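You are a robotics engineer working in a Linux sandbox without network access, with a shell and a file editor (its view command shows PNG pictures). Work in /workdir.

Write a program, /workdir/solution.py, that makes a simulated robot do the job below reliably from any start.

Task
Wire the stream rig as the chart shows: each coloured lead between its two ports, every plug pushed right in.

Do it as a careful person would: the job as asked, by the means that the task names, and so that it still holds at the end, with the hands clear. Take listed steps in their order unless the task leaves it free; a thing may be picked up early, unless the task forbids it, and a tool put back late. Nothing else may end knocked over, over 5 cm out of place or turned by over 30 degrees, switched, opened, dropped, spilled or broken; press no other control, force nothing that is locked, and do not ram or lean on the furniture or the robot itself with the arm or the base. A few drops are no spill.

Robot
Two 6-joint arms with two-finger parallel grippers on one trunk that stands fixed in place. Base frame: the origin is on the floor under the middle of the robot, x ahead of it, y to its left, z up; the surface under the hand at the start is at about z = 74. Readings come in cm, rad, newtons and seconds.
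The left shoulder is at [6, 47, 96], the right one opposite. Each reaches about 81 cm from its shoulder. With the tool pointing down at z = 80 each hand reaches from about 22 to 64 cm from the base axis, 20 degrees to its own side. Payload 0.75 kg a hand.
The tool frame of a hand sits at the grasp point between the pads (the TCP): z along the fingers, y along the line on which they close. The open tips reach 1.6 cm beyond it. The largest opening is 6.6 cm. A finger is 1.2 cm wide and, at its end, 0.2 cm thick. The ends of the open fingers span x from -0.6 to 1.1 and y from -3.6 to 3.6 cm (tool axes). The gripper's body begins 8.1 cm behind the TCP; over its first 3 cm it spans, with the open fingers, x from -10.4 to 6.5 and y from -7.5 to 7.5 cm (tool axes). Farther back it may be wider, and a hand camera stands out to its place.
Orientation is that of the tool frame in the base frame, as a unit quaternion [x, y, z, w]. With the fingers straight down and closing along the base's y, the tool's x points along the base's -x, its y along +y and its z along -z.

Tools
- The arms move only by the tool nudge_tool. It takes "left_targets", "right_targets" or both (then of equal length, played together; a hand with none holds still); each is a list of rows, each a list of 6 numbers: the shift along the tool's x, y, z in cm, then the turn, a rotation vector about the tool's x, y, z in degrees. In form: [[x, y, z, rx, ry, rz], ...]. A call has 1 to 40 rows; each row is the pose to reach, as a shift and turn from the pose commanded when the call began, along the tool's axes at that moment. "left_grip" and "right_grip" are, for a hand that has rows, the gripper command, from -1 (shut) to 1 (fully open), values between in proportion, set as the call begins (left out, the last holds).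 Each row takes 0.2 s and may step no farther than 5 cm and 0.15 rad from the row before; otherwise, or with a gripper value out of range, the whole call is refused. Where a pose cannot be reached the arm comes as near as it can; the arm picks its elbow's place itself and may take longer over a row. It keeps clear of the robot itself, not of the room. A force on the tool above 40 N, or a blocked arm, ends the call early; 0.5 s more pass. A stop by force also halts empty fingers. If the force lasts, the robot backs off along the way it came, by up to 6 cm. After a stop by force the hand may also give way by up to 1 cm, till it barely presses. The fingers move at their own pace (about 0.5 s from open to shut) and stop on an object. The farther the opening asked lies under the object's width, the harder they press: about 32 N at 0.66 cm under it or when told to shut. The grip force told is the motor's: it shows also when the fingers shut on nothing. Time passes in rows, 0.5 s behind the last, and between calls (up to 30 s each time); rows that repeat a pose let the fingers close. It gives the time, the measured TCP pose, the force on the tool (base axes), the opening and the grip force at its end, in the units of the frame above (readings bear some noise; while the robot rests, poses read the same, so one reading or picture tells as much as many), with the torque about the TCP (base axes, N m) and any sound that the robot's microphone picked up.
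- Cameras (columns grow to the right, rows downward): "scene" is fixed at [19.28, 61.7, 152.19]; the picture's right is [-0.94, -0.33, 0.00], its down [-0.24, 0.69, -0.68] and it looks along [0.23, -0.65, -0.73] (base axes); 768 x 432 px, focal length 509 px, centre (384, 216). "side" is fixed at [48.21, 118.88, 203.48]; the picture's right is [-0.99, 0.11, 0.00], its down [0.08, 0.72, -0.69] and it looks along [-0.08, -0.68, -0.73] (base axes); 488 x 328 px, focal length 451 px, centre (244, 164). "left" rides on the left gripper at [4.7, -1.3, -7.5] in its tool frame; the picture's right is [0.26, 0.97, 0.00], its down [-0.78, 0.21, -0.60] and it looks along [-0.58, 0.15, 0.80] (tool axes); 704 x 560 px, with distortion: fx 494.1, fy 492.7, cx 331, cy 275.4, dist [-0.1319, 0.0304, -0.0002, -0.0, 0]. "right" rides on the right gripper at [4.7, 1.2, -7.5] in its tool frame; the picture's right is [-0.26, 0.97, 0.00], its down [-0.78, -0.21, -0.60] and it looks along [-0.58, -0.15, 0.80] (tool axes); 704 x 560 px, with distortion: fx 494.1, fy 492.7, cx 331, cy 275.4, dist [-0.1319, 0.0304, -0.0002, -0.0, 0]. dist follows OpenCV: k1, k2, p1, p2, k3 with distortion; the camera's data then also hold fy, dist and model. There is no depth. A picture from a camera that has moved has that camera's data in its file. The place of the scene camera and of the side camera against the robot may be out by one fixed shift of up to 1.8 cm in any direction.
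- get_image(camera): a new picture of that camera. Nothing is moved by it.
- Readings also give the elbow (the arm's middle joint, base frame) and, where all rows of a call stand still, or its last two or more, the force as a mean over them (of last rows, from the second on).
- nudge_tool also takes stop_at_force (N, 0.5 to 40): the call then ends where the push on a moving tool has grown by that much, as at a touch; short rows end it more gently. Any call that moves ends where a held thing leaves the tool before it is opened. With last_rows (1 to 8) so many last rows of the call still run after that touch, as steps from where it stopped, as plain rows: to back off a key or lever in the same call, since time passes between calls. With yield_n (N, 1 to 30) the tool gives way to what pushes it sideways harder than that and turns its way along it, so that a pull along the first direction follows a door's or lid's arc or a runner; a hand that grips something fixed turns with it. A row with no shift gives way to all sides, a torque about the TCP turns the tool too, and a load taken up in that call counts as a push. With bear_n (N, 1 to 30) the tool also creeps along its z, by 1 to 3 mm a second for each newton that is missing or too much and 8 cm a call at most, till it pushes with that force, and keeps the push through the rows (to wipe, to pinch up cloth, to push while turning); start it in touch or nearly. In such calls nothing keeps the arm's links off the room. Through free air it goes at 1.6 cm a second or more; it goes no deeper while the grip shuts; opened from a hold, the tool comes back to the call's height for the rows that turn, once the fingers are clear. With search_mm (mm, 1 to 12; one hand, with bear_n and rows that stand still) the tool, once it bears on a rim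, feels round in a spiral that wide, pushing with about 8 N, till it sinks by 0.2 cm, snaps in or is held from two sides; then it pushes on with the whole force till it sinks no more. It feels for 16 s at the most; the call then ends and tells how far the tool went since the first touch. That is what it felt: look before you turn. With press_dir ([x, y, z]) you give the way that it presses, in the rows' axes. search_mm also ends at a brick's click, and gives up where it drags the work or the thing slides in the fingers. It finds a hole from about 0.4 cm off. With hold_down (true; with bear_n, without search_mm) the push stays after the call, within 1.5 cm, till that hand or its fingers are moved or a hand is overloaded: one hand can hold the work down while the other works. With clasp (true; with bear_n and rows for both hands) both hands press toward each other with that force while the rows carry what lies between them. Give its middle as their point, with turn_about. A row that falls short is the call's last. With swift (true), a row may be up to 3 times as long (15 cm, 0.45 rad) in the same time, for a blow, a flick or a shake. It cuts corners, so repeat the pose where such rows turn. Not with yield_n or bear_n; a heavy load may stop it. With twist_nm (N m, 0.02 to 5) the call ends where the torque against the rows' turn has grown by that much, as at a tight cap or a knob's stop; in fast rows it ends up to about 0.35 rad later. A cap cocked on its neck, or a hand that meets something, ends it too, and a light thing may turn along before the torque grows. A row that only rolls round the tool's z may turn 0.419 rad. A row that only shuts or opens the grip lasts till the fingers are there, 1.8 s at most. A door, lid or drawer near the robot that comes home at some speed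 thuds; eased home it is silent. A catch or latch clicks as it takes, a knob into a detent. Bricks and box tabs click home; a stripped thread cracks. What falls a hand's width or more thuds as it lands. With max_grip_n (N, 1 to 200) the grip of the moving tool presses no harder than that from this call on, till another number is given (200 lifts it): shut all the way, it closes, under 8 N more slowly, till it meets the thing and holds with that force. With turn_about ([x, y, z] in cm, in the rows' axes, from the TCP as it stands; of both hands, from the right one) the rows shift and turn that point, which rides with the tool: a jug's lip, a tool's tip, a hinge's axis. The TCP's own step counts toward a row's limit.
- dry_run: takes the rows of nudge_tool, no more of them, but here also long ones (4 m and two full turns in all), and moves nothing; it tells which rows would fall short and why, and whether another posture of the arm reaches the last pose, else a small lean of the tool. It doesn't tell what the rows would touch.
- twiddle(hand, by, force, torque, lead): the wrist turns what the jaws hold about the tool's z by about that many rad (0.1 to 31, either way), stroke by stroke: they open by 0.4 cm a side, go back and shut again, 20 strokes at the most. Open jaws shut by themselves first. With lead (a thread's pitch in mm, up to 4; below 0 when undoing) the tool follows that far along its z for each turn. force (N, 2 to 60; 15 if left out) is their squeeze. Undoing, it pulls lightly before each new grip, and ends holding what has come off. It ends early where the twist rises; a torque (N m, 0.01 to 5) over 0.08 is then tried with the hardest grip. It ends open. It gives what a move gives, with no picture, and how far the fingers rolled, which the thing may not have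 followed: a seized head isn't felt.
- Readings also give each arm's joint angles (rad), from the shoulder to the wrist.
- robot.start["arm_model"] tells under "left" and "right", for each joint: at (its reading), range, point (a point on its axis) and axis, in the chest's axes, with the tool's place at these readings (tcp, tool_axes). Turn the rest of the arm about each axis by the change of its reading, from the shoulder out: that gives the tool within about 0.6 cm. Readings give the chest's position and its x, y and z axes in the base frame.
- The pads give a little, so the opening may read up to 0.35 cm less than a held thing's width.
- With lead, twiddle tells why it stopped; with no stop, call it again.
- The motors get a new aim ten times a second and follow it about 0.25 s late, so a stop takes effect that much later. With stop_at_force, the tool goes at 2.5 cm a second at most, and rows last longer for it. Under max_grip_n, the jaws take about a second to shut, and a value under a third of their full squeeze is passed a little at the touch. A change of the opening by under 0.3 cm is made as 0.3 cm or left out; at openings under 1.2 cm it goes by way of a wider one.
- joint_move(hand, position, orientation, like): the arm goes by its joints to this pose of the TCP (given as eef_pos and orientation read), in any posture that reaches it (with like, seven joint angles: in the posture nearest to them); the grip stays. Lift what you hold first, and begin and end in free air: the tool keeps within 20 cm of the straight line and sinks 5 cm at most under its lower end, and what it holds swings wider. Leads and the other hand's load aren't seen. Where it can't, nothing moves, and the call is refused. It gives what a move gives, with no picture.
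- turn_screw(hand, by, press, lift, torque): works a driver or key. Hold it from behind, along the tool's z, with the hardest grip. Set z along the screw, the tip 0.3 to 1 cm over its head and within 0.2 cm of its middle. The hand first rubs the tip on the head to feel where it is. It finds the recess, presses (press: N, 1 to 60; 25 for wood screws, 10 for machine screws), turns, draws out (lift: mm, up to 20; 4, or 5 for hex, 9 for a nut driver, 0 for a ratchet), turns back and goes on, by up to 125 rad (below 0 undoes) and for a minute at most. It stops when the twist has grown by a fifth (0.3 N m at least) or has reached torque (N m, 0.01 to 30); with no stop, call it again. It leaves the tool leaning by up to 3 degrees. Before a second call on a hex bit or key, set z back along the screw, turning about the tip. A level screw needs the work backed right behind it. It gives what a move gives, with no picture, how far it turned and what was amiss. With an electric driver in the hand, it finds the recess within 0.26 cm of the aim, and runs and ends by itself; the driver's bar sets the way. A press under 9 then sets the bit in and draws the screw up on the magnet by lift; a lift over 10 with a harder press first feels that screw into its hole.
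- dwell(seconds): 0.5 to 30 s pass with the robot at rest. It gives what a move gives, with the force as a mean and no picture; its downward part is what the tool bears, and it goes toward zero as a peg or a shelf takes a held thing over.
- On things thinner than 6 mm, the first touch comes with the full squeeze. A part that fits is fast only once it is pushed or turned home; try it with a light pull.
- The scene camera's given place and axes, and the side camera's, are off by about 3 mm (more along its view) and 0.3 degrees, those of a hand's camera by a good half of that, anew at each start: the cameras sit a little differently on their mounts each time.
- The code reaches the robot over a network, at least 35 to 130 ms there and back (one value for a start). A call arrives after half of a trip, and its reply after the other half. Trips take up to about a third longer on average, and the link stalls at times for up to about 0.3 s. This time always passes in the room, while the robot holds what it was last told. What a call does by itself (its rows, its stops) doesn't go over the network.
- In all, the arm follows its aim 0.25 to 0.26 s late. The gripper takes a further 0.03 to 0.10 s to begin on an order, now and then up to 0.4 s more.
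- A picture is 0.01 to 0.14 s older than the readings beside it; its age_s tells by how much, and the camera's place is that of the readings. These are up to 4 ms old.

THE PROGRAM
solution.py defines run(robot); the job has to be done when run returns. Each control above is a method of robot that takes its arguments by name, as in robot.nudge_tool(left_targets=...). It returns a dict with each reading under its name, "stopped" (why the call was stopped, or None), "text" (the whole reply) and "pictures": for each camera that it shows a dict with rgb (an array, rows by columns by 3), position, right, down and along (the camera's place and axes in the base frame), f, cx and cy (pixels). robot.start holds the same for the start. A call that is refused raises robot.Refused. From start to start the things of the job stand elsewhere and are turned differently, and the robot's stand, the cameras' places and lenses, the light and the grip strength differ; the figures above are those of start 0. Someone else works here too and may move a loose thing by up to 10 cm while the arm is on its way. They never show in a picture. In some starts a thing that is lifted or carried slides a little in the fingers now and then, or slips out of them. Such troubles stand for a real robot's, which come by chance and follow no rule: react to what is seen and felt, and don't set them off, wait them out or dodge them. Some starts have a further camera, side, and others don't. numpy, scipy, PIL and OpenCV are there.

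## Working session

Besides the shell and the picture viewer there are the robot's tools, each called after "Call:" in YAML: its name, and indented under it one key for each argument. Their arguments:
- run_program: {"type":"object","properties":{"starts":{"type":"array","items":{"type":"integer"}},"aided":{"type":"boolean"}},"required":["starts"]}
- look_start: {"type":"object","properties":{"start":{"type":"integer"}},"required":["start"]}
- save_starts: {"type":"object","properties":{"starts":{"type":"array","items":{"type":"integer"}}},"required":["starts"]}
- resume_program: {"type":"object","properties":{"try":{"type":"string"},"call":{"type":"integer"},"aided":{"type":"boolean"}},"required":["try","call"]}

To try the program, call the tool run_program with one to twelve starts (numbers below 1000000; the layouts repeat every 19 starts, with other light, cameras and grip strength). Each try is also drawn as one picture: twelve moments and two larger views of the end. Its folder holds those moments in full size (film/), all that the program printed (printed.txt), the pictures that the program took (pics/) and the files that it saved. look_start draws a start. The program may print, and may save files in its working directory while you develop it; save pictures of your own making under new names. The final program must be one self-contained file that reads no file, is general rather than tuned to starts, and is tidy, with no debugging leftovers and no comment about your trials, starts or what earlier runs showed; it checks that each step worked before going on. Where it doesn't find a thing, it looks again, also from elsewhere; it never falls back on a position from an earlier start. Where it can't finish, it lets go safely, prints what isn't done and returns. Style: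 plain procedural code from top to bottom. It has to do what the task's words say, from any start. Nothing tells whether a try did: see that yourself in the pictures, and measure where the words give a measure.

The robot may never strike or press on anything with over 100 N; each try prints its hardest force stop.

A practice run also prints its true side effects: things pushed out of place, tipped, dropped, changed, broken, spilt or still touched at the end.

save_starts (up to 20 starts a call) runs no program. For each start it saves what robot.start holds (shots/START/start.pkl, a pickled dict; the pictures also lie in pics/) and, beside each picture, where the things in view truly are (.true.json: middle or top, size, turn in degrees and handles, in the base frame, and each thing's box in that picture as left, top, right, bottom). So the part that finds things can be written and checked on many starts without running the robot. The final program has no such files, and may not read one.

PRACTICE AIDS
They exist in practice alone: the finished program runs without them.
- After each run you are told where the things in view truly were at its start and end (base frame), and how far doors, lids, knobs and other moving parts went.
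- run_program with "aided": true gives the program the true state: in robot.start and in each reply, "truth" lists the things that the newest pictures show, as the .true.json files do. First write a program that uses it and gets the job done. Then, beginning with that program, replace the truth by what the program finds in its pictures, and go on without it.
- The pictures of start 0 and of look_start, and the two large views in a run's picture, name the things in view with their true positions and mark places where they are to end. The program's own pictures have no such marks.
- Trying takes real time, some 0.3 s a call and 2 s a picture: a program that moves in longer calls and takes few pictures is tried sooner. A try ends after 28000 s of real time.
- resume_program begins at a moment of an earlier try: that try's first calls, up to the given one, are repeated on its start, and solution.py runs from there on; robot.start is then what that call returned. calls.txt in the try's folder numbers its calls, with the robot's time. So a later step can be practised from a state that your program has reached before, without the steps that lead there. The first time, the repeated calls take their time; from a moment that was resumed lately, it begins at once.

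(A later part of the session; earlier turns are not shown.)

```bash
cd /workdir && wc -l src/*.py && cat build.sh && cat src/6_job.py
```

```text
   310 src/1_core.py
   309 src/2_arm.py
   228 src/3_plug.py
   137 src/4_table.py
   236 src/5_plan.py
   775 src/6_job.py
    81 src/debug_tail.py
  2076 total
#!/bin/bash
cd /workdir
python3 - "$1" <<'PY'
import sys,glob
s="\n\n".join(open(f).read().strip("\n")+"\n" for f in sorted(glob.glob('src/[0-9]_*.py')))
open('dev/sol.py','w').write(s)
open('solution.py','w').write(s+("" if sys.argv[1]=="final" else open('src/debug_tail.py').read()))
PY
python3 -c "import sys; sys.path.insert(0,'dev'); import sol"
# ---- Getting to know the rig and the chart ----

CHART_SCALE = 0.531


def read_chart(views):
    """The colour of the lead at each port, from the row of plug marks on the chart; None if it can't be made out."""
    z, y = np.meshgrid(np.arange(14, 40, 0.1), np.arange(-40, 40, 0.1), indexing="ij")
    wall = np.dstack([np.full(z.shape, WALL_X), y, z])
    totals, counts = np.zeros((len(HUES), *z.shape)), np.zeros(z.shape)
    for view in views:
        _, across, up = np.moveaxis(plane_points(view["camera"], 0, WALL_X), 2, 0)
        view = tint(view, (abs(across) < 18) & (up > 12) & (up < 26))
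        pixels = project(view["camera"], wall)
        seen = sample(view["free"], pixels) > 0.99
        totals += [sample(view[colour], pixels) * seen for colour in HUES]
        counts += seen
    covers = np.array([cv2.blur(total / np.maximum(counts, 1), (5, 15)) for total in totals])
    ink, unseen = covers.max(0), cv2.blur(np.float32(counts == 0), (5, 15))
    marks = np.int32(np.round([10 * CHART_SCALE * port["y"] for port in PORTS]))
    on_marks = np.mean([np.roll(ink, -k, 1) for k in marks], 0)
    between = np.mean([np.roll(ink + unseen, -k, 1) for k in (marks[1:] + marks[:-1]) // 2], 0)
    score = (on_marks - between)[:, 200:-200]
    row, column = np.unravel_index(score.argmax(), score.shape)
    found = covers[:, row, column + 200 + marks]
    wiring = [list(HUES)[k] for k in found.argmax(0)]
    pairs = [[port["kind"] for port, lead in zip(PORTS, wiring) if lead == colour] for colour in set(wiring)]
    clear = (found.max(0) - np.sort(found, 0)[-2]).min() > 0.3
    return wiring if clear and all(len(kinds) == 2 and kinds[0] == kinds[1] for kinds in pairs) else None


def view_from(job, hand, x, y, z, tilt):
    """A picture from about this place and tilt (degrees), or from the nearest one that the hand can reach."""
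    for aside, more in itertools.product(range(0, 40, 3), (0, 10, -10)):
        pose = frame(attitude(np.radians(tilt + more), -0.25 * SIDE[hand]), [x, y + SIDE[hand] * aside, z])
        if np.isfinite(strain(job, hand, pose, WIDE_OPEN)):
            take_turn(job, hand)
            travel(job, hand, pose, WIDE_OPEN)
            return look(job, hand)
    raise Amiss(f"the {hand} hand can't get to its lookout")


def find_bearings(job):
    """Finds the rig, learns each arm's errors and reads the chart."""
    for hand in HANDS:
        look(job, hand)
    walls = []
    for attempt in range(3):
        for hand in HANDS:
            side = SIDE[hand]
            for x, y, z, tilt in ((-18, 12, 29, 0), (-15, 5, 14, 35), (-18, 30, 29, 0)):
                view_from(job, hand, x - 2 * attempt, side * (y + 3 * attempt), z, tilt)
            walls.append(view_from(job, hand, -15 + 2 * attempt, side * (8 + 3 * attempt), 36 - 3 * attempt, 52))
        wiring = read_chart(walls) or read_chart(walls[-2:])
        if wiring and all(sum(sighting[0] == hand for sighting in job.sightings) >= 3 for hand in HANDS):
            job.wiring = wiring
            return
    raise Amiss("the rig or its chart can't be made out")


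def ports_of(job, colour):
    return [port for port, lead in enumerate(job.wiring) if lead == colour]


def seated(job, port):
    """The plug that is, or is to be, in this port."""
    pose = seat(port, job.gaps.get(port, 0))
    return {"colour": job.wiring[port], "kind": PORTS[port]["kind"], "pose": pose, "port": port}


# ---- Choosing a grip ----

CARRY_Z = 11.0


def hold(kind, tilt, lift=0.2):
    """The hand's pose in the plug's frame: the pads on the body's sides, their lowest corner lift above its bottom."""
    sine, cosine, size = np.sin(tilt), np.cos(tilt), PLUGS[kind]
    z = lift - size["tall"] / 2 + 1.6 * cosine + max(0.76 * sine, -0.26 * sine)
    depth = (z - 0.25 * sine - 0.1) / cosine
    back = size["long"] / 2 + np.clip(0.55 - 2 * tilt, 0.2, 0.55)
    return frame(attitude(tilt), [0.25 * cosine - depth * sine - back, 0, z])


def upright(plug):
    """The plug's pose without its roll, and no lower than the table."""
    yaw, pitch, _ = Rotation.from_matrix(plug["pose"][:3, :3]).as_euler("ZYX")
    position = plug["pose"][:3, 3] + [0, 0, max(0, PLUGS[plug["kind"]]["tall"] / 2 - middle(plug)[2])]
    return frame(Rotation.from_euler("ZY", [yaw, pitch]).as_matrix(), position)


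def lookout(grasp):
    """The pose from which the hand looks at what it is to take with this grasp."""
    return raised(grasp @ frame(position=[1.0, 0, -7.0]), 8.0)


def beneath(job, points):
    """Whether any of these points would meet a plug that is in its port if it went straight up or down."""
    x, y, _ = points[points[:, 2] < PORT_Z + 1].T
    sizes = [(PLUGS[PORTS[port]["kind"]], PORTS[port]["y"]) for port in job.gaps]
    return any(((x > -size["long"] - BOOT - 0.2) & (abs(y - at) < size["wide"] / 2 + 0.15)).any() for size, at in sizes)


def choose_grip(job, plug, target, hands=HANDS):
    """The least cost, hand (None if there is none) and tilt for taking the plug and bringing it to the target pose."""
    kind, best = plug["kind"], (np.inf, None, None)
    wide, low = PLUGS[kind]["wide"], middle(plug)[2] < PORT_Z - 1
    for hand, tilt in itertools.product(hands, np.radians([15, 10, 20, 25, 30, 35, 40, 45, 0, -10])):
        grasp, end = upright(plug) @ hold(kind, tilt), target @ hold(kind, tilt)
        barred = cramped(job, grasp) or low and beneath(job, apply(grasp, hand_points(wide + 1.2)))
        cost = np.inf if barred else 3 * abs(tilt - np.radians(17))
        short = frame(position=[-3, 0, 0]) @ end
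        for pose, opening in ((end, wide), (grasp, wide + 1.4), (lookout(grasp), WIDE_OPEN),
                              (raised(grasp, CARRY_Z), wide), (raised(short, CARRY_Z), wide)):
            cost += strain(job, hand, pose, opening) if cost < best[0] else 0
        if cost < best[0]:
            best = (cost, hand, tilt)
    return best


# ---- Looking at the ports and the table ----

# A plug that stands out of its port by less than HOME is in; at the very end one gets another push unless it is SNUG.
HOME, SNUG = 0.15, 0.1


def gap_at(job, view, port, outs):
    """How far the plug stands out of its port, fitted from each of these guesses; None if no plug is seen there."""
    reaches = (14, 8, 5, 4) if np.linalg.norm(view["camera"][:3, 3] - seat(port)[:3, 3]) < 30 else (5, 4)
    spread = np.diag([0.6, 0.06, 0.04, 0.02, 0.02, 0.02]) ** 2
    fits = [fit_plug(view, job.wiring[port], PORTS[port]["kind"], seat(port, out), spread, reaches) for out in outs]
    fit = max(fits, key=lambda fit: fit["match"])
    return -fit["pose"][0, 3] if fit["match"] > 0.55 and fit["seen"] > 0.4 else None


def inspect(job, port):
    """Looks closely at a port and notes how far its plug stands out, or that none is in it; also its neighbours."""
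    plug = seated(job, port)
    _, hand, tilt = choose_grip(job, plug, plug["pose"])
    if hand is None:
        raise Amiss(f"{PORTS[port]['name']} is out of reach")
    take_turn(job, hand)
    job.checked.discard(port)
    for aside in (0, 3):
        pose = frame(position=[0, aside * SIDE[hand], aside]) @ lookout(seat(port) @ hold(plug["kind"], tilt))
        travel(job, hand, pose, WIDE_OPEN)
        view = tint(look(job, hand))
        for other in [port] + [other for other in job.gaps if 0 < abs(PORTS[other]["y"] - PORTS[port]["y"]) < 5]:
            gap = gap_at(job, view, other, np.arange(0, PLUGS[PORTS[other]["kind"]]["tip"], 0.5))
            if gap is not None and (other == port or gap < HOME):
                job.gaps[other] = gap
                job.checked.add(other)
        if port in job.checked:
            return view
    job.gaps.pop(port, None)
    return view


def without_seated(job, view):
    covered = np.any([silhouette(view, seated(job, port), 1.2) for port in job.gaps], 0)
    return view | {"clear": view["clear"] & ~covered}


def gone(view, plug):
    """Whether the place where this plug lay is in plain sight and shows too little of its colour."""
    spots = np.mgrid[0.4 - PLUGS[plug["kind"]]["long"]:-0.3:0.3, -0.5:0.6:0.25, :1].reshape(3, -1).T
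    pixels = project(view["camera"], apply(plug["pose"], spots))
    return sample(view["clear"], pixels).min() > 0.99 and sample(view[plug["colour"]], pixels).mean() < 0.25


def note_plugs(job, views):
    """Brings the loose plugs up to date (hidden ones stay, with little worth); gives the colours that lack one."""
    views, lacking = [without_seated(job, view) for view in views], []
    for colour in sorted(set(job.wiring)):
        ports = [port for port in ports_of(job, colour) if port not in job.gaps]
        fits = [fit for view in views for fit in find_plugs(view, colour, PORTS[ports[0]]["kind"])] if ports else []
        for fit in fits:
            fit["worth"] -= 0.25 * sum(np.linalg.norm(middle(fit) - spot) < 2 for spot in job.blanks[colour])
            fit["worth"] -= max(0, overhang(middle(fit)) - 0.5)
        known = [plug | {"worth": min(plug["worth"], 0.62)} for plug in job.loose.get(colour, [])
                 if not any(gone(view, plug) for view in views)]
        job.loose[colour] = best_plugs(fits + known, len(ports))
        lacking += [colour] * (len(job.loose[colour]) < len(ports))
    return lacking


def search(job, colour):
    """Looks for this lead's plugs in its ports, then over the table from nearer by, and from other places each time."""
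    job.searches += 1
    for port in set(ports_of(job, colour)) - set(job.gaps):
        if colour not in note_plugs(job, [inspect(job, port)]):
            return
    homes = [PORTS[port]["y"] for port in ports_of(job, colour)]
    near = np.mean([middle(plug)[1] for plug in job.loose[colour]] or homes)
    x, aside, z, tilt = ((-22, 4, 24, 0), (-15, 0, 22, 10), (-20, -5, 16, 25))[job.searches % 3]
    for y in sorted(np.array([32, 11, -11, -32]) + aside, key=lambda y: abs(y - near)):
        view = view_from(job, "left" if y + rig_pose(job)[1, 3] > 0 else "right", x, y, z, tilt)
        if colour not in note_plugs(job, [tint(view)]):
            return


def survey(job):
    """Looks down with both hands: are the seated plugs still in, and how do the leads lie that can be found?"""
    for hand in HANDS:
        park(job, hand)
    views = [tint(look(job, hand)) for hand in HANDS]
    for port in set(job.gaps) - job.checked:
        gap = gap_at(job, views[PORTS[port]["y"] < 0], port, [job.gaps[port]])
        if gap is None or gap > 0.45:
            inspect(job, port)
    lacking = note_plugs(job, views)
    if lacking:
        search(job, lacking[job.searches // 3 % len(lacking)])
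    covers, seen = map_table(views)
    plugs = []
    for colour, found in job.loose.items():
        home = {port: rooted(views, seated(job, port)) for port in ports_of(job, colour) if port in job.gaps}
        loose = [rooted(views, plug) for plug in found]
        if len(home) + len(loose) == 1:
            loose.append(lost_mate(covers, seen, *home.values(), *loose))
        if home or loose:
            loose.sort(key=lambda plug: middle(plug)[1])
            plugs += [home.get(port) or loose.pop() | {"port": port} for port in ports_of(job, colour)]
    return describe_table(covers, seen, plugs)


# ---- Taking a plug and laying it down ----

# By so much the opening reads less than the width of a gripped plug.
PAD_GIVE = 0.13


def forget(job, colour, spot):
    job.loose[colour] = [plug for plug in job.loose[colour] if np.linalg.norm(middle(plug) - spot) > 1]


def find_again(job, plug, hand, tilt):
    """Goes over the plug; gives it as it is seen from there, and the view."""
    take_turn(job, hand)
    colour, kind, spot = plug["colour"], plug["kind"], middle(plug)
    travel(job, hand, lookout(upright(plug) @ hold(kind, tilt)), WIDE_OPEN)
    view = without_seated(job, tint(look(job, hand)))
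    fits = find_plugs(view, colour, kind) + [fit_lying(view, colour, kind, *spot[:2], heading(plug["pose"]))]
    for fit in fits:
        unmoved = np.linalg.norm(middle(fit) - spot) < 0.6 and np.linalg.norm(tail(fit) - tail(plug)) < 0.8
        fit["worth"] += 0.15 * (unmoved and fit["worth"] < 0.5)
    found = best_plugs([fit for fit in fits if np.linalg.norm(middle(fit) - spot) < 2.5], 1)
    forget(job, colour, spot)
    job.loose[colour] += found
    if not found:
        job.blanks[colour].append(spot)
        raise Amiss(f"the {colour} plug is not where it was seen")
    return plug | found[0], view


def finger_room(view, plug):
    """How far the left and the right finger may stand off the plug's sides without landing on something else."""
    reaches = np.arange(0.3, 1.7, 0.1)
    zone = finger_zone(plug, reaches)
    taken = sample(obstacles(view, plug, HUES), project(view["camera"], zone)).reshape(zone.shape[:3]).max(2) > 0.5
    return np.clip(np.where(taken.any(1), reaches[taken.argmax(1)], 2) / 2 - 0.1, 0.45, 0.7)


def overlay(view, plug):
    """Where shut fingers get in beside leads that lie on the plug (None if none do), and how far to draw it back."""
    size, bore = PLUGS[plug["kind"]], HOLES[plug["kind"]][0] / 2
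    ahead, across = np.meshgrid(np.arange(-4, 6, 0.1), np.arange(-4, 4.01, 0.1), indexing="ij")
    points = np.dstack([ahead - size["long"] / 2, across, np.full(ahead.shape, size["tall"] / 2 + 0.2)])
    others = obstacles(view, plug, set(HUES) - {plug["colour"]})
    taken = sample(others, project(view["camera"], apply(upright(plug), points))) > 0.5
    taken &= (ahead < size["long"] / 2 - 0.5) | (abs(across) > bore + 0.2)
    end, over, entry = size["long"] / 2 + size["tip"], taken & (abs(across) < size["wide"] / 2 + 0.3), None
    if (over & (abs(ahead) < 0.9)).sum() > 10:
        distance = np.hypot(1.3 * ahead, across) + 9 * cv2.dilate(np.uint8(taken), np.ones((17, 11), np.uint8))
        entry = np.array([ahead.flat[distance.argmin()], across.flat[distance.argmin()], 0])
    over &= (ahead > -0.9) & (ahead < end)
    crossed = min((over & (across > 0.1)).sum(), (over & (across < -0.1)).sum()) > 3
    return entry, end + 0.7 - max(0, ahead[over].min()) if crossed else 0


def let_go(job, hand, wider=1.2):
    grip(job, hand, max(job.reading[f"{hand}_width"], 0.6) + wider)
    job.held = None
    go(job, hand, shifted(tool_pose(job, hand), np.r_[-0.5, 0, 3, 0, 0, 0]), 1.5)


def take_hold(job, hand, plug, tilt, room, entry=None, lift=0.2):
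    """Grips the plug by the sides of its body; True if the grip's width shows it to stand on edge.

    With an entry, the fingers come down there shut and part what lies on the plug. A finger that lands on a neighbour
< truncated lines 309-468 >
...heard to snap."""
    hand, port, size = job.held["hand"], job.held["port"], PLUGS[job.held["kind"]]
    aim, jams = np.zeros(3), 0
    for _ in range(8):
        trim, lag = (see_held(job)[1], job.lag[hand]) if entered else line_up(job, aim)
        snapped = shove(job, trim, lag)
        pose = seat(port) if snapped else see_held(job)[0]
        ease(job, hand)
        if pose[0, 3] > -HOME:
            job.gaps[port] = 0
            let_go(job, hand)
            return snapped
        miss = apply(pose, [size["tip"], 0, 0]) - seat(port)[:3, 3]
        jams += miss[0] > 0.45
        entered = miss[0] > 0.45 and not entered
        if not entered:
            aim = np.clip(aim - 0.5 * miss * [0, 1, 1], -0.25, 0.25)
            go(job, hand, shifted(tool_pose(job, hand), np.r_[-miss[0] - 1.2, 0, 0, 0, 0, 0]), 1.0)
            if jams > 3 or jams > 1 and miss[0] > size["tip"] - 0.6:
                break
    raise Amiss(f"the {job.held['colour']} plug did not go into {PORTS[port]['name']}")


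def move_plug(job, plug, place=None, height=CARRY_Z):
    """Takes a loose plug at this height to the given pose on the table, or else into its port."""
    colour, port, size = plug["colour"], plug["port"], PLUGS[plug["kind"]]
    target, lift = seat(port) if place is None else place, 0.6 if job.misses[port] % 3 else 0.2
    plug, view = find_again(job, plug, *choose_grip(job, plug, target)[1:])
    job.misses[port] += 1
    _, hand, tilt = choose_grip(job, plug, target, [view["hand"]])
    if hand is None:
        raise Amiss(f"the {colour} plug is out of reach")
    entry, back = overlay(view, plug)
    footprint = np.mgrid[-size["long"]:size["tip"] + 0.4:0.3, -0.8:0.9:0.8, :1].reshape(3, -1).T
    while back < 6 and beneath(job, apply(upright(plug), footprint - [back, 0, 0])):
        back += 0.5
    job.checked.clear()
    on_edge = take_hold(job, hand, plug, tilt, finger_room(view, plug) if entry is None else (0.7, 0.7), entry, lift)
    job.offers[port] += place is None
    job.misses[port] = 2 if place is None and job.offers[port] % 2 == 0 else 0
    forget(job, colour, middle(plug))
    if back:
        go(job, hand, frame(position=upright(plug)[:3, :3] @ [-back, 0, 0.1]) @ tool_pose(job, hand), 1.5)
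    go(job, hand, raised(tool_pose(job, hand), height), 2.0)
    if on_edge:
        spread_out(job)
    elif place is not None:
        job.laid[port].append(middle(plug | {"pose": place})[:2])
        put_down(job, place)
    else:
        swing(job, hand, raised(before_port(job, 4), height))
        if not plug_in(job, False):
            job.silent.add(port)
        job.misses[port] = job.offers[port] = 0
        inspect(job, port)


def ajar(job):
    """The ports whose plugs need another push: they stand out, did not snap, or at the very end are not quite snug."""
    last = len(job.gaps) == len(PORTS)
    return [port for port, gap in job.gaps.items()
            if port in job.silent or gap > (SNUG if last and port not in job.pushed else HOME)]


def push_again(job, port):
    """Takes hold of a plug that is in its port and pushes it home."""
    inspect(job, port)
    if port not in ajar(job):
        return
    job.silent.discard(port)
    if len(job.gaps) == len(PORTS):
        job.pushed.add(port)
    plug = seated(job, port)
    _, hand, tilt = choose_grip(job, plug, seat(port))
    if hand is None:
        raise Amiss(f"{PORTS[port]['name']} is out of reach")
    take_turn(job, hand)
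    travel(job, hand, lookout(plug["pose"] @ hold(plug["kind"], tilt)))
    take_hold(job, hand, plug, tilt, (0.55, 0.55))
    del job.gaps[port]
    job.checked.clear()
    plug_in(job, True)
    inspect(job, port)


# ---- Moving a lead by its cable ----

PINCH = 2.4


def choose_pinch(job, table, colour, line, stations, route_from):
    """The cheapest hand (None if there is none) and route for pinching a cable at one of these (point, cost) pairs."""
    others, patch = other_leads(table, colour), np.mgrid[-2.4:-0.7:0.2, -1.6:1.7:0.2, :1].reshape(3, -1).T
    options, best = [], (np.inf, None, None)
    for k, extra in stations:
        zone = apply(lying("JACK", *line[k], course(line, k)), patch)
        extra += (12 * others[cell_of(zone)].mean() + 3 * (1 - table.covers[colour][cell_of(line[k])])
                  + 20 * max(0, overhang(line[k]) + 0.5))
        options += [(extra + max(1.5 * tilt, -2.5 * tilt), k, tilt, yaw)
                    for tilt in np.radians([0, 15, 30, 42, -15, -25]) for yaw in (0, np.pi)]
    for extra, k, tilt, yaw in sorted(options):
        route = route_from(line, k, lying("JACK", *line[k], course(line, k) + yaw) @ hold("JACK", tilt, 0))
        if cramped(job, route[0]) or any(beneath(job, apply(pose, hand_points(PINCH))) for pose in route):
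            continue
        for hand in HANDS:
            cost = extra
            for pose in job.slips[hand]:
                cost += 2 * max(0, 1 - np.linalg.norm(step_between(pose, route[0]) / [3, 3, 3, 0.4, 0.4, 0.4]))
            for pose in route:
                cost += strain(job, hand, pose, PINCH) / 2 if cost < best[0] else 0
            if cost < best[0]:
                best = (cost, hand, route)
    return best[1:]


def take_cable(job, colour, hand, route):
    """Sets the fingertips on the table round a cable, pinches it and takes it along the route; back, if that fails."""
    grasp, height = route[0], route[0][2, 3]
    take_turn(job, hand)
    job.checked.clear()
    job.slips[hand].append(grasp)
    travel(job, hand, raised(grasp, height + 3), PINCH)
    settle(job, hand, raised(grasp, height + 0.6), 0.35, 2, 1.2)
    go(job, hand, raised(grasp, height + 0.1), 1.2)
    nudge(job, hand, [[0.0] * 6] * 8, bear_n=2, press_dir=(-grasp[2, :3]).tolist())
    if tool_pose(job, hand)[2, 3] > height + 0.8 or not 0.15 < grip(job, hand, 0) < 0.65:
        let_go(job, hand)
        raise Amiss(f"the {colour} cable was not pinched properly")
    job.loose[colour], passed = [], [raised(grasp, height + 1)]
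    try:
        for pose in route[1:]:
            swing(job, hand, pose, 2.0)
            passed.append(pose)
        job.slips[hand].pop()
    except Amiss:
        for pose in passed[::-1] if job.reading[f"{hand}_width"] > 0.15 else []:
            swing(job, hand, pose, 2.0)
        raise
    finally:
        let_go(job, hand)


def carry_route(y, line, k, grasp):
    """From a grasp at this point: up over the plugs, across to y, and down backward so that they face the rig."""
    half = np.clip(len(line) // 2, k - 15, k + 15)
    ahead, hang = line[[half - 60, half + 60]].mean(0) - line[half], CELL * max(k, len(line) - k) - 1.7
    across, held = course(line, half, 20), frame(position=[*-line[k], 0]) @ grasp
    axis = wrapped(across + np.copysign(np.pi / 2, ahead @ [-np.sin(across), np.cos(across)]))
    y -= np.clip(0.5 * ahead @ [-np.sin(axis), np.cos(axis)], -3, 3)
    up = [frame(turn([0, lean, 0]), [*np.clip(line[k] + share * ahead, [APEX_X, -39], [-13, 39]), z])
          for share, z, lean in ((0.2, 7, 0), (0.7, 15, -0.2), (1.2, hang + 5, -0.4))]
    down = [frame(turn([0, lean, 0]) @ turn([0, 0, -axis]), [APEX_X + way, y, z])
            for way, z, lean in ((13, hang + 5, -0.4), (min(hang - 1, 20), hang + 1, -0.4),
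                                 (min(hang - 7, 14), hang - 3.5, -0.2), (5, 9, 0), (0, 1, 0))]
    return [grasp] + [pose @ held for pose in up + down]


def tug_route(shift, lift, line, k, grasp):
    """From a grasp at this point: up by lift, along x by shift while turning the plug toward the rig, and down."""
    held, spin = frame(position=[*-line[k], 0]) @ grasp, turn([0, 0, np.clip(-wrapped(course(line, k) + np.pi), -1, 1)])
    x = max(line[k, 0] + shift, APEX_X) if shift < 0 else min(line[k, 0] + shift, -10)
    y = np.clip(line[k, 1], lift - 42, 42 - lift)
    return [grasp, raised(grasp, grasp[2, 3] + lift), frame(spin, [x, y, lift]) @ held, frame(spin, [x, y, 1]) @ held]


def tug(job, table, plug):
    """Draws a plug that can't be taken as it lies into the open, or back onto the table, by its cable."""
    colour = plug["colour"]
    shift, lift = (12, 12) if overhang(middle(plug)) > -2 else (-6, 1) if middle(plug)[0] > -14 else (4, 1)
    line = table.lines[colour][::1 if plug["port"] == ports_of(job, colour)[0] else -1]
    stations = [(k, k / 20) for k in range(40, len(line) - 50, 5)]
    hand, route = choose_pinch(job, table, colour, line, stations, partial(tug_route, shift, lift))
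    if hand is None:
        raise Amiss(f"the {colour} lead is out of reach")
    take_cable(job, colour, hand, route)


# ---- The steps of the job ----

STEPS = 100


def handle(job, table, plug, spot=None):
    """Takes a loose plug to its port, or to about this spot (x, y, yaw).

    After one miss the plug is first laid in a better place, after two it is tugged by its cable, and so on in turn.
    """
    port = plug["port"]
    awkward, y, home = job.misses[port] % 3, middle(plug)[1], PORTS[port]["y"]
    if spot is None and (awkward or choose_grip(job, plug, seat(port))[1] is None):
        nearer = np.median([y + np.clip(home - y, -3, 3), home, -rig_pose(job)[1, 3]])
        spot = np.array([LAID_X, nearer, 0.5 * heading(plug["pose"])])
    place = None if spot is None else resting_place(job, table, plug, spot)
    if "lost" in plug or spot is not None and place is None or awkward == 2:
        job.misses[port] += 1
        tug(job, table, plug)
    else:
        move_plug(job, plug, place)


def carry(job, table, colour, y):
    """Lifts a whole lead by its middle and lays it down at y, or as far toward there as one hand can take it.

    A lead whose middle can't be pinched is first drawn farther onto the table by a plug.
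    """
    line, half = table.lines[colour], len(table.lines[colour]) // 2
    job.carries[colour] += 1
    job.misses[colour] += 1
    plugs = [plug for plug in table.plugs if plug["colour"] == colour and "lost" not in plug]
    reach = 15 if len(plugs) == 2 else half - 48
    stations = [(k, abs(k - half) / 4) for k in range(half - reach, half + reach + 1, 3) if overhang(line[k]) < 0.3]
    for share in (1, 0.8, 0.6, 0.4) if job.misses[colour] % 3 else ():
        goal = np.clip(line[half, 1] + share * (y - line[half, 1]), PLACES[0], PLACES[-1])
        hand, route = choose_pinch(job, table, colour, line, stations, partial(carry_route, goal))
        if hand:
            take_cable(job, colour, hand, route)
            for key in colour, *ports_of(job, colour):
                job.misses[key] = 0
            return
    plug = min(plugs, key=lambda plug: middle(plug)[0] + 5 * job.misses[plug["port"]])
    x = min(middle(plug)[0] + 4 + 1.5 * max(0, nearest_pinch(job) - line[half, 0]), -6)
    handle(job, table, plug, np.array([x, np.clip(middle(plug)[1], -28, 28), 0.5 * heading(plug["pose"])]))


def rescue(job, table):
    """Brings back a plug that hangs over the table's edge; False if there is none."""
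    for number, plug in enumerate(table.plugs):
        colour, mate = plug["colour"], table.plugs[number ^ 1]
        if "lost" in plug and overhang(middle(plug)) > 0 and job.rescues[colour] < 9:
            job.rescues[colour] += 1
            if mate["port"] in job.gaps or job.rescues[colour] % 4 == 0:
                tug(job, table, plug)
            else:
                carry(job, table, colour, np.clip(middle(mate)[1], -27, 27))
            return True
    return False


def unhook(job, table):
    """Undoes a crossing between leads that are wound round each other; False if there is none that can be undone."""
    for _, number, spot in unhookings(job, table)[:40] if sum(job.unhooked.values()) < 12 else ():
        plug = table.plugs[number]
        place = lying(plug["kind"], *spot)
        if choose_grip(job, plug, place)[1]:
            job.unhooked[plug["port"]] += 1
            move_plug(job, plug, place, 8.0 if job.gaps else 5.5)
            return True
    return False


def next_step(job):
    """Does whatever comes next; True once every plug has been seen to be home."""
    unchecked = sorted(set(job.gaps) - job.checked)
    if job.wiring is None:
        find_bearings(job)
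    elif ajar(job):
        push_again(job, ajar(job)[0])
    elif len(job.gaps) < len(PORTS):
        table = survey(job)
        moves = [] if rescue(job, table) or unhook(job, table) else plan(job, table)
        for plug, y in moves[:1]:
            if y is None:
                handle(job, table, plug)
            else:
                carry(job, table, plug["colour"], y)
    elif unchecked:
        beside = unchecked[0] + 1
        inspect(job, beside if beside in unchecked else unchecked[0])
    else:
        return True
    return False


def recover(job):
    """Lays down what is held, or else just lets go of it."""
    if job.held:
        hand = job.held["hand"]
        try:
            put_down(job)
        except Amiss:
            job.held = None
            grip(job, hand, 3.2)


def withdraw(job):
    """Takes both hands up and clear of the work."""
    for hand in HANDS:
        try:
            park(job, hand)
        except Amiss as trouble:
            print(f"The {hand} hand could not be parked: {trouble}.")


def new_job(robot):
    """Everything that is known and remembered during the job."""
    return SimpleNamespace(
        robot=robot, reading=robot.start, arms={hand: load_arm(robot.start, hand) for hand in HANDS},
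        lag={hand: np.zeros(6) for hand in HANDS},  # how far each joint's command lies beyond its reading
        errors=np.zeros(len(PRIOR)), doubt=np.diag(PRIOR ** 2), sightings=[],
        wiring=None,  # the colour of the lead for each port
        loose={},  # by colour, the plugs that lie on the table
        held=None,  # the plug in the fingers, with its pose in the tool's frame
        gaps={},  # by port, how far the plug in it stands out
        checked=set(),  # the ports that were seen closely since anything was last touched
        silent=set(), pushed=set(),  # the ports whose plugs did not snap, and those that had their last push
        # What has been attempted and where, so that the next attempt differs.
        misses=Counter(), offers=Counter(), carries=Counter(), unhooked=Counter(), rescues=Counter(), spreads=Counter(),
        searches=0, blanks=defaultdict(list), slips=defaultdict(list), laid=defaultdict(list))


def run(robot):
    job, done = new_job(robot), False
    for _ in range(STEPS):
        try:
            done = next_step(job)
        except Exception as trouble:
            print(f"Setback: {trouble}.")
            recover(job)
        if done:
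            break
    withdraw(job)
    if done:
        print("Every plug was seen to be home in its port.")
    else:
        undone = ", ".join(port["name"] for k, port in enumerate(PORTS) if job.gaps.get(k, 1) > HOME)
        print(f"Not done: {undone or 'the last check'}.")
```

```bash
cd /workdir && sed -n 305,470p src/6_job.py
```

```text
    if 0.2 < left < 0.8:
        left = settle(job, hand, grasp, 0.2, 1, 1.2)
    if left > 0.6:
        ease(job, hand)
        let_go(job, hand, 2.6)
        raise Amiss(f"a finger landed on something beside the {colour} plug")
    width = grip(job, hand, 0) + PAD_GIVE
    on_edge = abs(width - size["tall"]) < abs(width - size["wide"])
    if abs(width - size["tall" if on_edge else "wide"]) > 0.22:
        let_go(job, hand)
        raise Amiss(f"the {colour} plug was not gripped properly")
    held = inverse(tool_pose(job, hand)) @ upright(plug)
    squared = frame(attitude(np.arctan2(held[2, 0], -held[0, 0])).T, held[:3, 3] * [1, 0, 1])
    job.held = plug | {"hand": hand, "pose": squared}
    return on_edge


def carrying(job, pose):
    """The hand's pose at which the held plug has this pose."""
    return pose @ inverse(job.held["pose"])


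def put_down(job, place=None):
    """Lays the held plug on the table, at the given pose or else under the hand and clear of the rig."""
    plug, hand = job.held, job.held["hand"]
    if job.reading[f"{hand}_width"] > 0.5:
        now = tool_pose(job, hand) @ plug["pose"]
        place = lying(plug["kind"], min(now[0, 3] - 1.5, -9), now[1, 3], heading(now)) if place is None else place
        goal = carrying(job, place)
        swing(job, hand, raised(goal, tool_pose(job, hand)[2, 3]))
        settle(job, hand, raised(goal, goal[2, 3] + 0.15), 0.3, 2, 1.5)
        job.loose[plug["colour"]].append(plug | {"pose": place, "worth": 0.62})
    let_go(job, hand)


def spread_out(job):
    """Lays the held plug well to the side of its mate, so that their lead, which stood on edge, falls open."""
    colour, port, hand = job.held["colour"], job.held["port"], job.held["hand"]
    mates = job.loose[colour] + [seated(job, other) for other in ports_of(job, colour) if other in job.gaps]
    here = tool_pose(job, hand)[1, 3]
    there = middle(mates[0])[1] if mates else here
    first = np.copysign(1, here - there) * (-1) ** job.spreads[port]
    job.spreads[port] += 1
    for side, yaw, span in itertools.product((first, -first), (0.8, 0.4, 0), (20, 16)):
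        place = lying(job.held["kind"], -14, there + side * span, side * yaw)
        goal = carrying(job, place)
        cost = strain(job, hand, goal, 3) + strain(job, hand, raised(goal, CARRY_Z), 3)
        if np.isfinite(cost) and overhang(place[:3, 3]) < -4 and not cramped(job, goal):
            return put_down(job, place)
    raise Amiss(f"the {colour} lead stands on edge")


def other_leads(table, colour):
    return np.max([cover for other, cover in table.covers.items() if other != colour], 0)


def resting_place(job, table, plug, spot):
    """A pose for the plug near this spot (x, y, yaw) on the table, in reach and free of other leads; else None."""
    kind, mates = plug["kind"], [PORTS[port]["y"] for port in ports_of(job, plug["colour"]) if port in job.gaps]
    steps = np.array(list(itertools.product((0, -1.5, 1.5, -3, 3.5, -5), (0, -1, 1, -2, 2, -4.5, 4.5, -7, 7),
                                            (0, -0.7 * spot[2]))))
    steps = steps[spot[0] + steps[:, 0] < -PLUGS[kind]["tip"] - 3.5]
    crowding = cv2.blur(np.float32(other_leads(table, plug["colour"])), (17, 17))
    costs = 3 * crowding[cell_of(spot + steps)] + abs(steps) @ [0.08, 0.12, 0.8]
    for tried in job.laid[plug["port"]]:
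        costs += np.maximum(0, 1.5 - np.linalg.norm((spot + steps)[:, :2] - tried, axis=1) / 2)
    best = (np.inf, None)
    for k in np.argsort(costs):
        if costs[k] < best[0]:
            x, y, yaw = spot + steps[k]
            place = lying(kind, x, y, yaw)
            later = lying(kind, x, y, np.copysign(sprung(x, abs(y - mates[0])), y - mates[0]) if mates else yaw)
            onward = choose_grip(job, plug | {"pose": later}, seat(plug["port"]))[0]
            cost = costs[k] + 0.3 * choose_grip(job, plug, place)[0] + 0.1 * min(onward, 20)
            if cost < best[0]:
                best = (cost, place)
    return best[1]


# ---- Pushing a plug home ----

def see_held(job):
    """Looks at the plug in the fingers; gives its true pose, and the trim from true poses to the arm's reckoning."""
    hand, colour, kind, held = (job.held[key] for key in ("hand", "colour", "kind", "pose"))
    if job.reading[f"{hand}_width"] < PLUGS[kind]["wide"] - 0.5:
        raise Amiss(f"the {colour} plug slipped out")
    view = tint(look(job, hand))
    tool = view["camera"] @ inverse(mount(job, hand))
    axes = np.kron(np.eye(2), (tool @ held)[:3, :3])
    spread, reaches = axes @ np.diag([0.5, 0.2, 0.3, 0.015, 0.06, 0.012]) ** 2 @ axes.T, (20, 10, 5, 4)
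    fits = [fit_plug(view, colour, kind, tool @ held, spread, reaches)]
    if fits[0]["match"] < 0.8:
        slips = [frame(turn([0, pitch, 0]), [x, 0, -1.5 * pitch]) for x in (-0.7, 0, 0.7) for pitch in (-0.25, 0, 0.25)]
        fits += [fit_plug(view, colour, kind, tool @ held @ slip, spread, reaches) for slip in slips]
    best = max(fits, key=lambda fit: fit["match"])
    if best["match"] < 0.55:
        raise Amiss(f"the {colour} plug can't be made out in the fingers")
    job.held["pose"] = inverse(tool) @ best["pose"]
    return best["pose"], tool_pose(job, hand) @ inverse(tool)


def tip_depth(job, trim):
    """How far the held plug's tip is beyond the boxes' fronts."""
    pose = inverse(trim) @ tool_pose(job, job.held["hand"]) @ job.held["pose"]
    return apply(pose, [PLUGS[job.held["kind"]]["tip"], 0, 0])[0]


def before_port(job, distance):
    """The hand's pose with the plug's tip this far from its port, on a slant along which no joint has to turn back."""
    slant = 0.12 * max(0, distance - 0.6)
    pose = seat(job.held["port"], PLUGS[job.held["kind"]]["tip"] + distance)
    return carrying(job, shifted(pose, np.r_[0, -SIDE[job.held["hand"]] * slant, slant, 0, 0, 0]))


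def line_up(job, aim):
    """Creeps up to the port and sets the tip into its mouth, offset by aim; gives the trim and the joints' lag."""
    hand = job.held["hand"]
    go(job, hand, before_port(job, 3.2), 1.5)
    senses = np.sign(angles_for(job, hand, before_port(job, 0)) - angles_for(job, hand, before_port(job, 2)))
    lag = creep(job, hand, before_port(job, 1.9), senses * PLAY, senses, 1.0)
    lag = creep(job, hand, before_port(job, 1.3), lag, senses, 0.6)
    trim = frame(position=aim) @ see_held(job)[1]
    end = carrying(job, seat(job.held["port"]))
    if clearance(end, PLUGS[job.held["kind"]]["wide"] - 0.3) < 0.05 or posture(job, hand, end)[0] is None:
        raise Amiss(f"the {job.held['colour']} plug sits badly in the fingers")
    for distance, gain in ((0.8, 0.5), (0.35, 0.5), (-0.3, 0)):
        lag = creep(job, hand, trim @ before_port(job, distance), lag, senses, gain)
    return trim, lag


def shove(job, trim, lag):
    """Pushes the held plug straight in, harder as long as it stands still; True if it was heard to snap home."""
    hand, tip = job.held["hand"], PLUGS[job.held["kind"]]["tip"]
    force, depth = 3, tip_depth(job, trim)
    for _ in range(14):
        if "snap" in job.reading["text"] or job.reading["stopped"] or force > (12 if depth < 0.3 else 29):
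            break
        goal = trim @ before_port(job, -min(tip, max(depth, 0) + 0.6))
        press(job, hand, goal, job.held["pose"][:3, 3], force, lag)
        before, depth = depth, tip_depth(job, trim)
        force = force + 5 if depth - before < 0.2 else max(3, force - 2)
    return "snap" in job.reading["text"]


def plug_in(job, entered):
    """Pushes the held plug home, lining it up anew as often as it sticks, and lets go; True if it was heard to snap."""
    hand, port, size = job.held["hand"], job.held["port"], PLUGS[job.held["kind"]]
    aim, jams = np.zeros(3), 0
    for _ in range(8):
        trim, lag = (see_held(job)[1], job.lag[hand]) if entered else line_up(job, aim)
        snapped = shove(job, trim, lag)
        pose = seat(port) if snapped else see_held(job)[0]
        ease(job, hand)
        if pose[0, 3] > -HOME:
            job.gaps[port] = 0
            let_go(job, hand)
            return snapped
        miss = apply(pose, [size["tip"], 0, 0]) - seat(port)[:3, 3]
        jams += miss[0] > 0.45
        entered = miss[0] > 0.45 and not entered
        if not entered:
            aim = np.clip(aim - 0.5 * miss * [0, 1, 1], -0.25, 0.25)
            go(job, hand, shifted(tool_pose(job, hand), np.r_[-miss[0] - 1.2, 0, 0, 0, 0, 0]), 1.0)
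            if jams > 3 or jams > 1 and miss[0] > size["tip"] - 0.6:
                break
    raise Amiss(f"the {job.held['colour']} plug did not go into {PORTS[port]['name']}")
```

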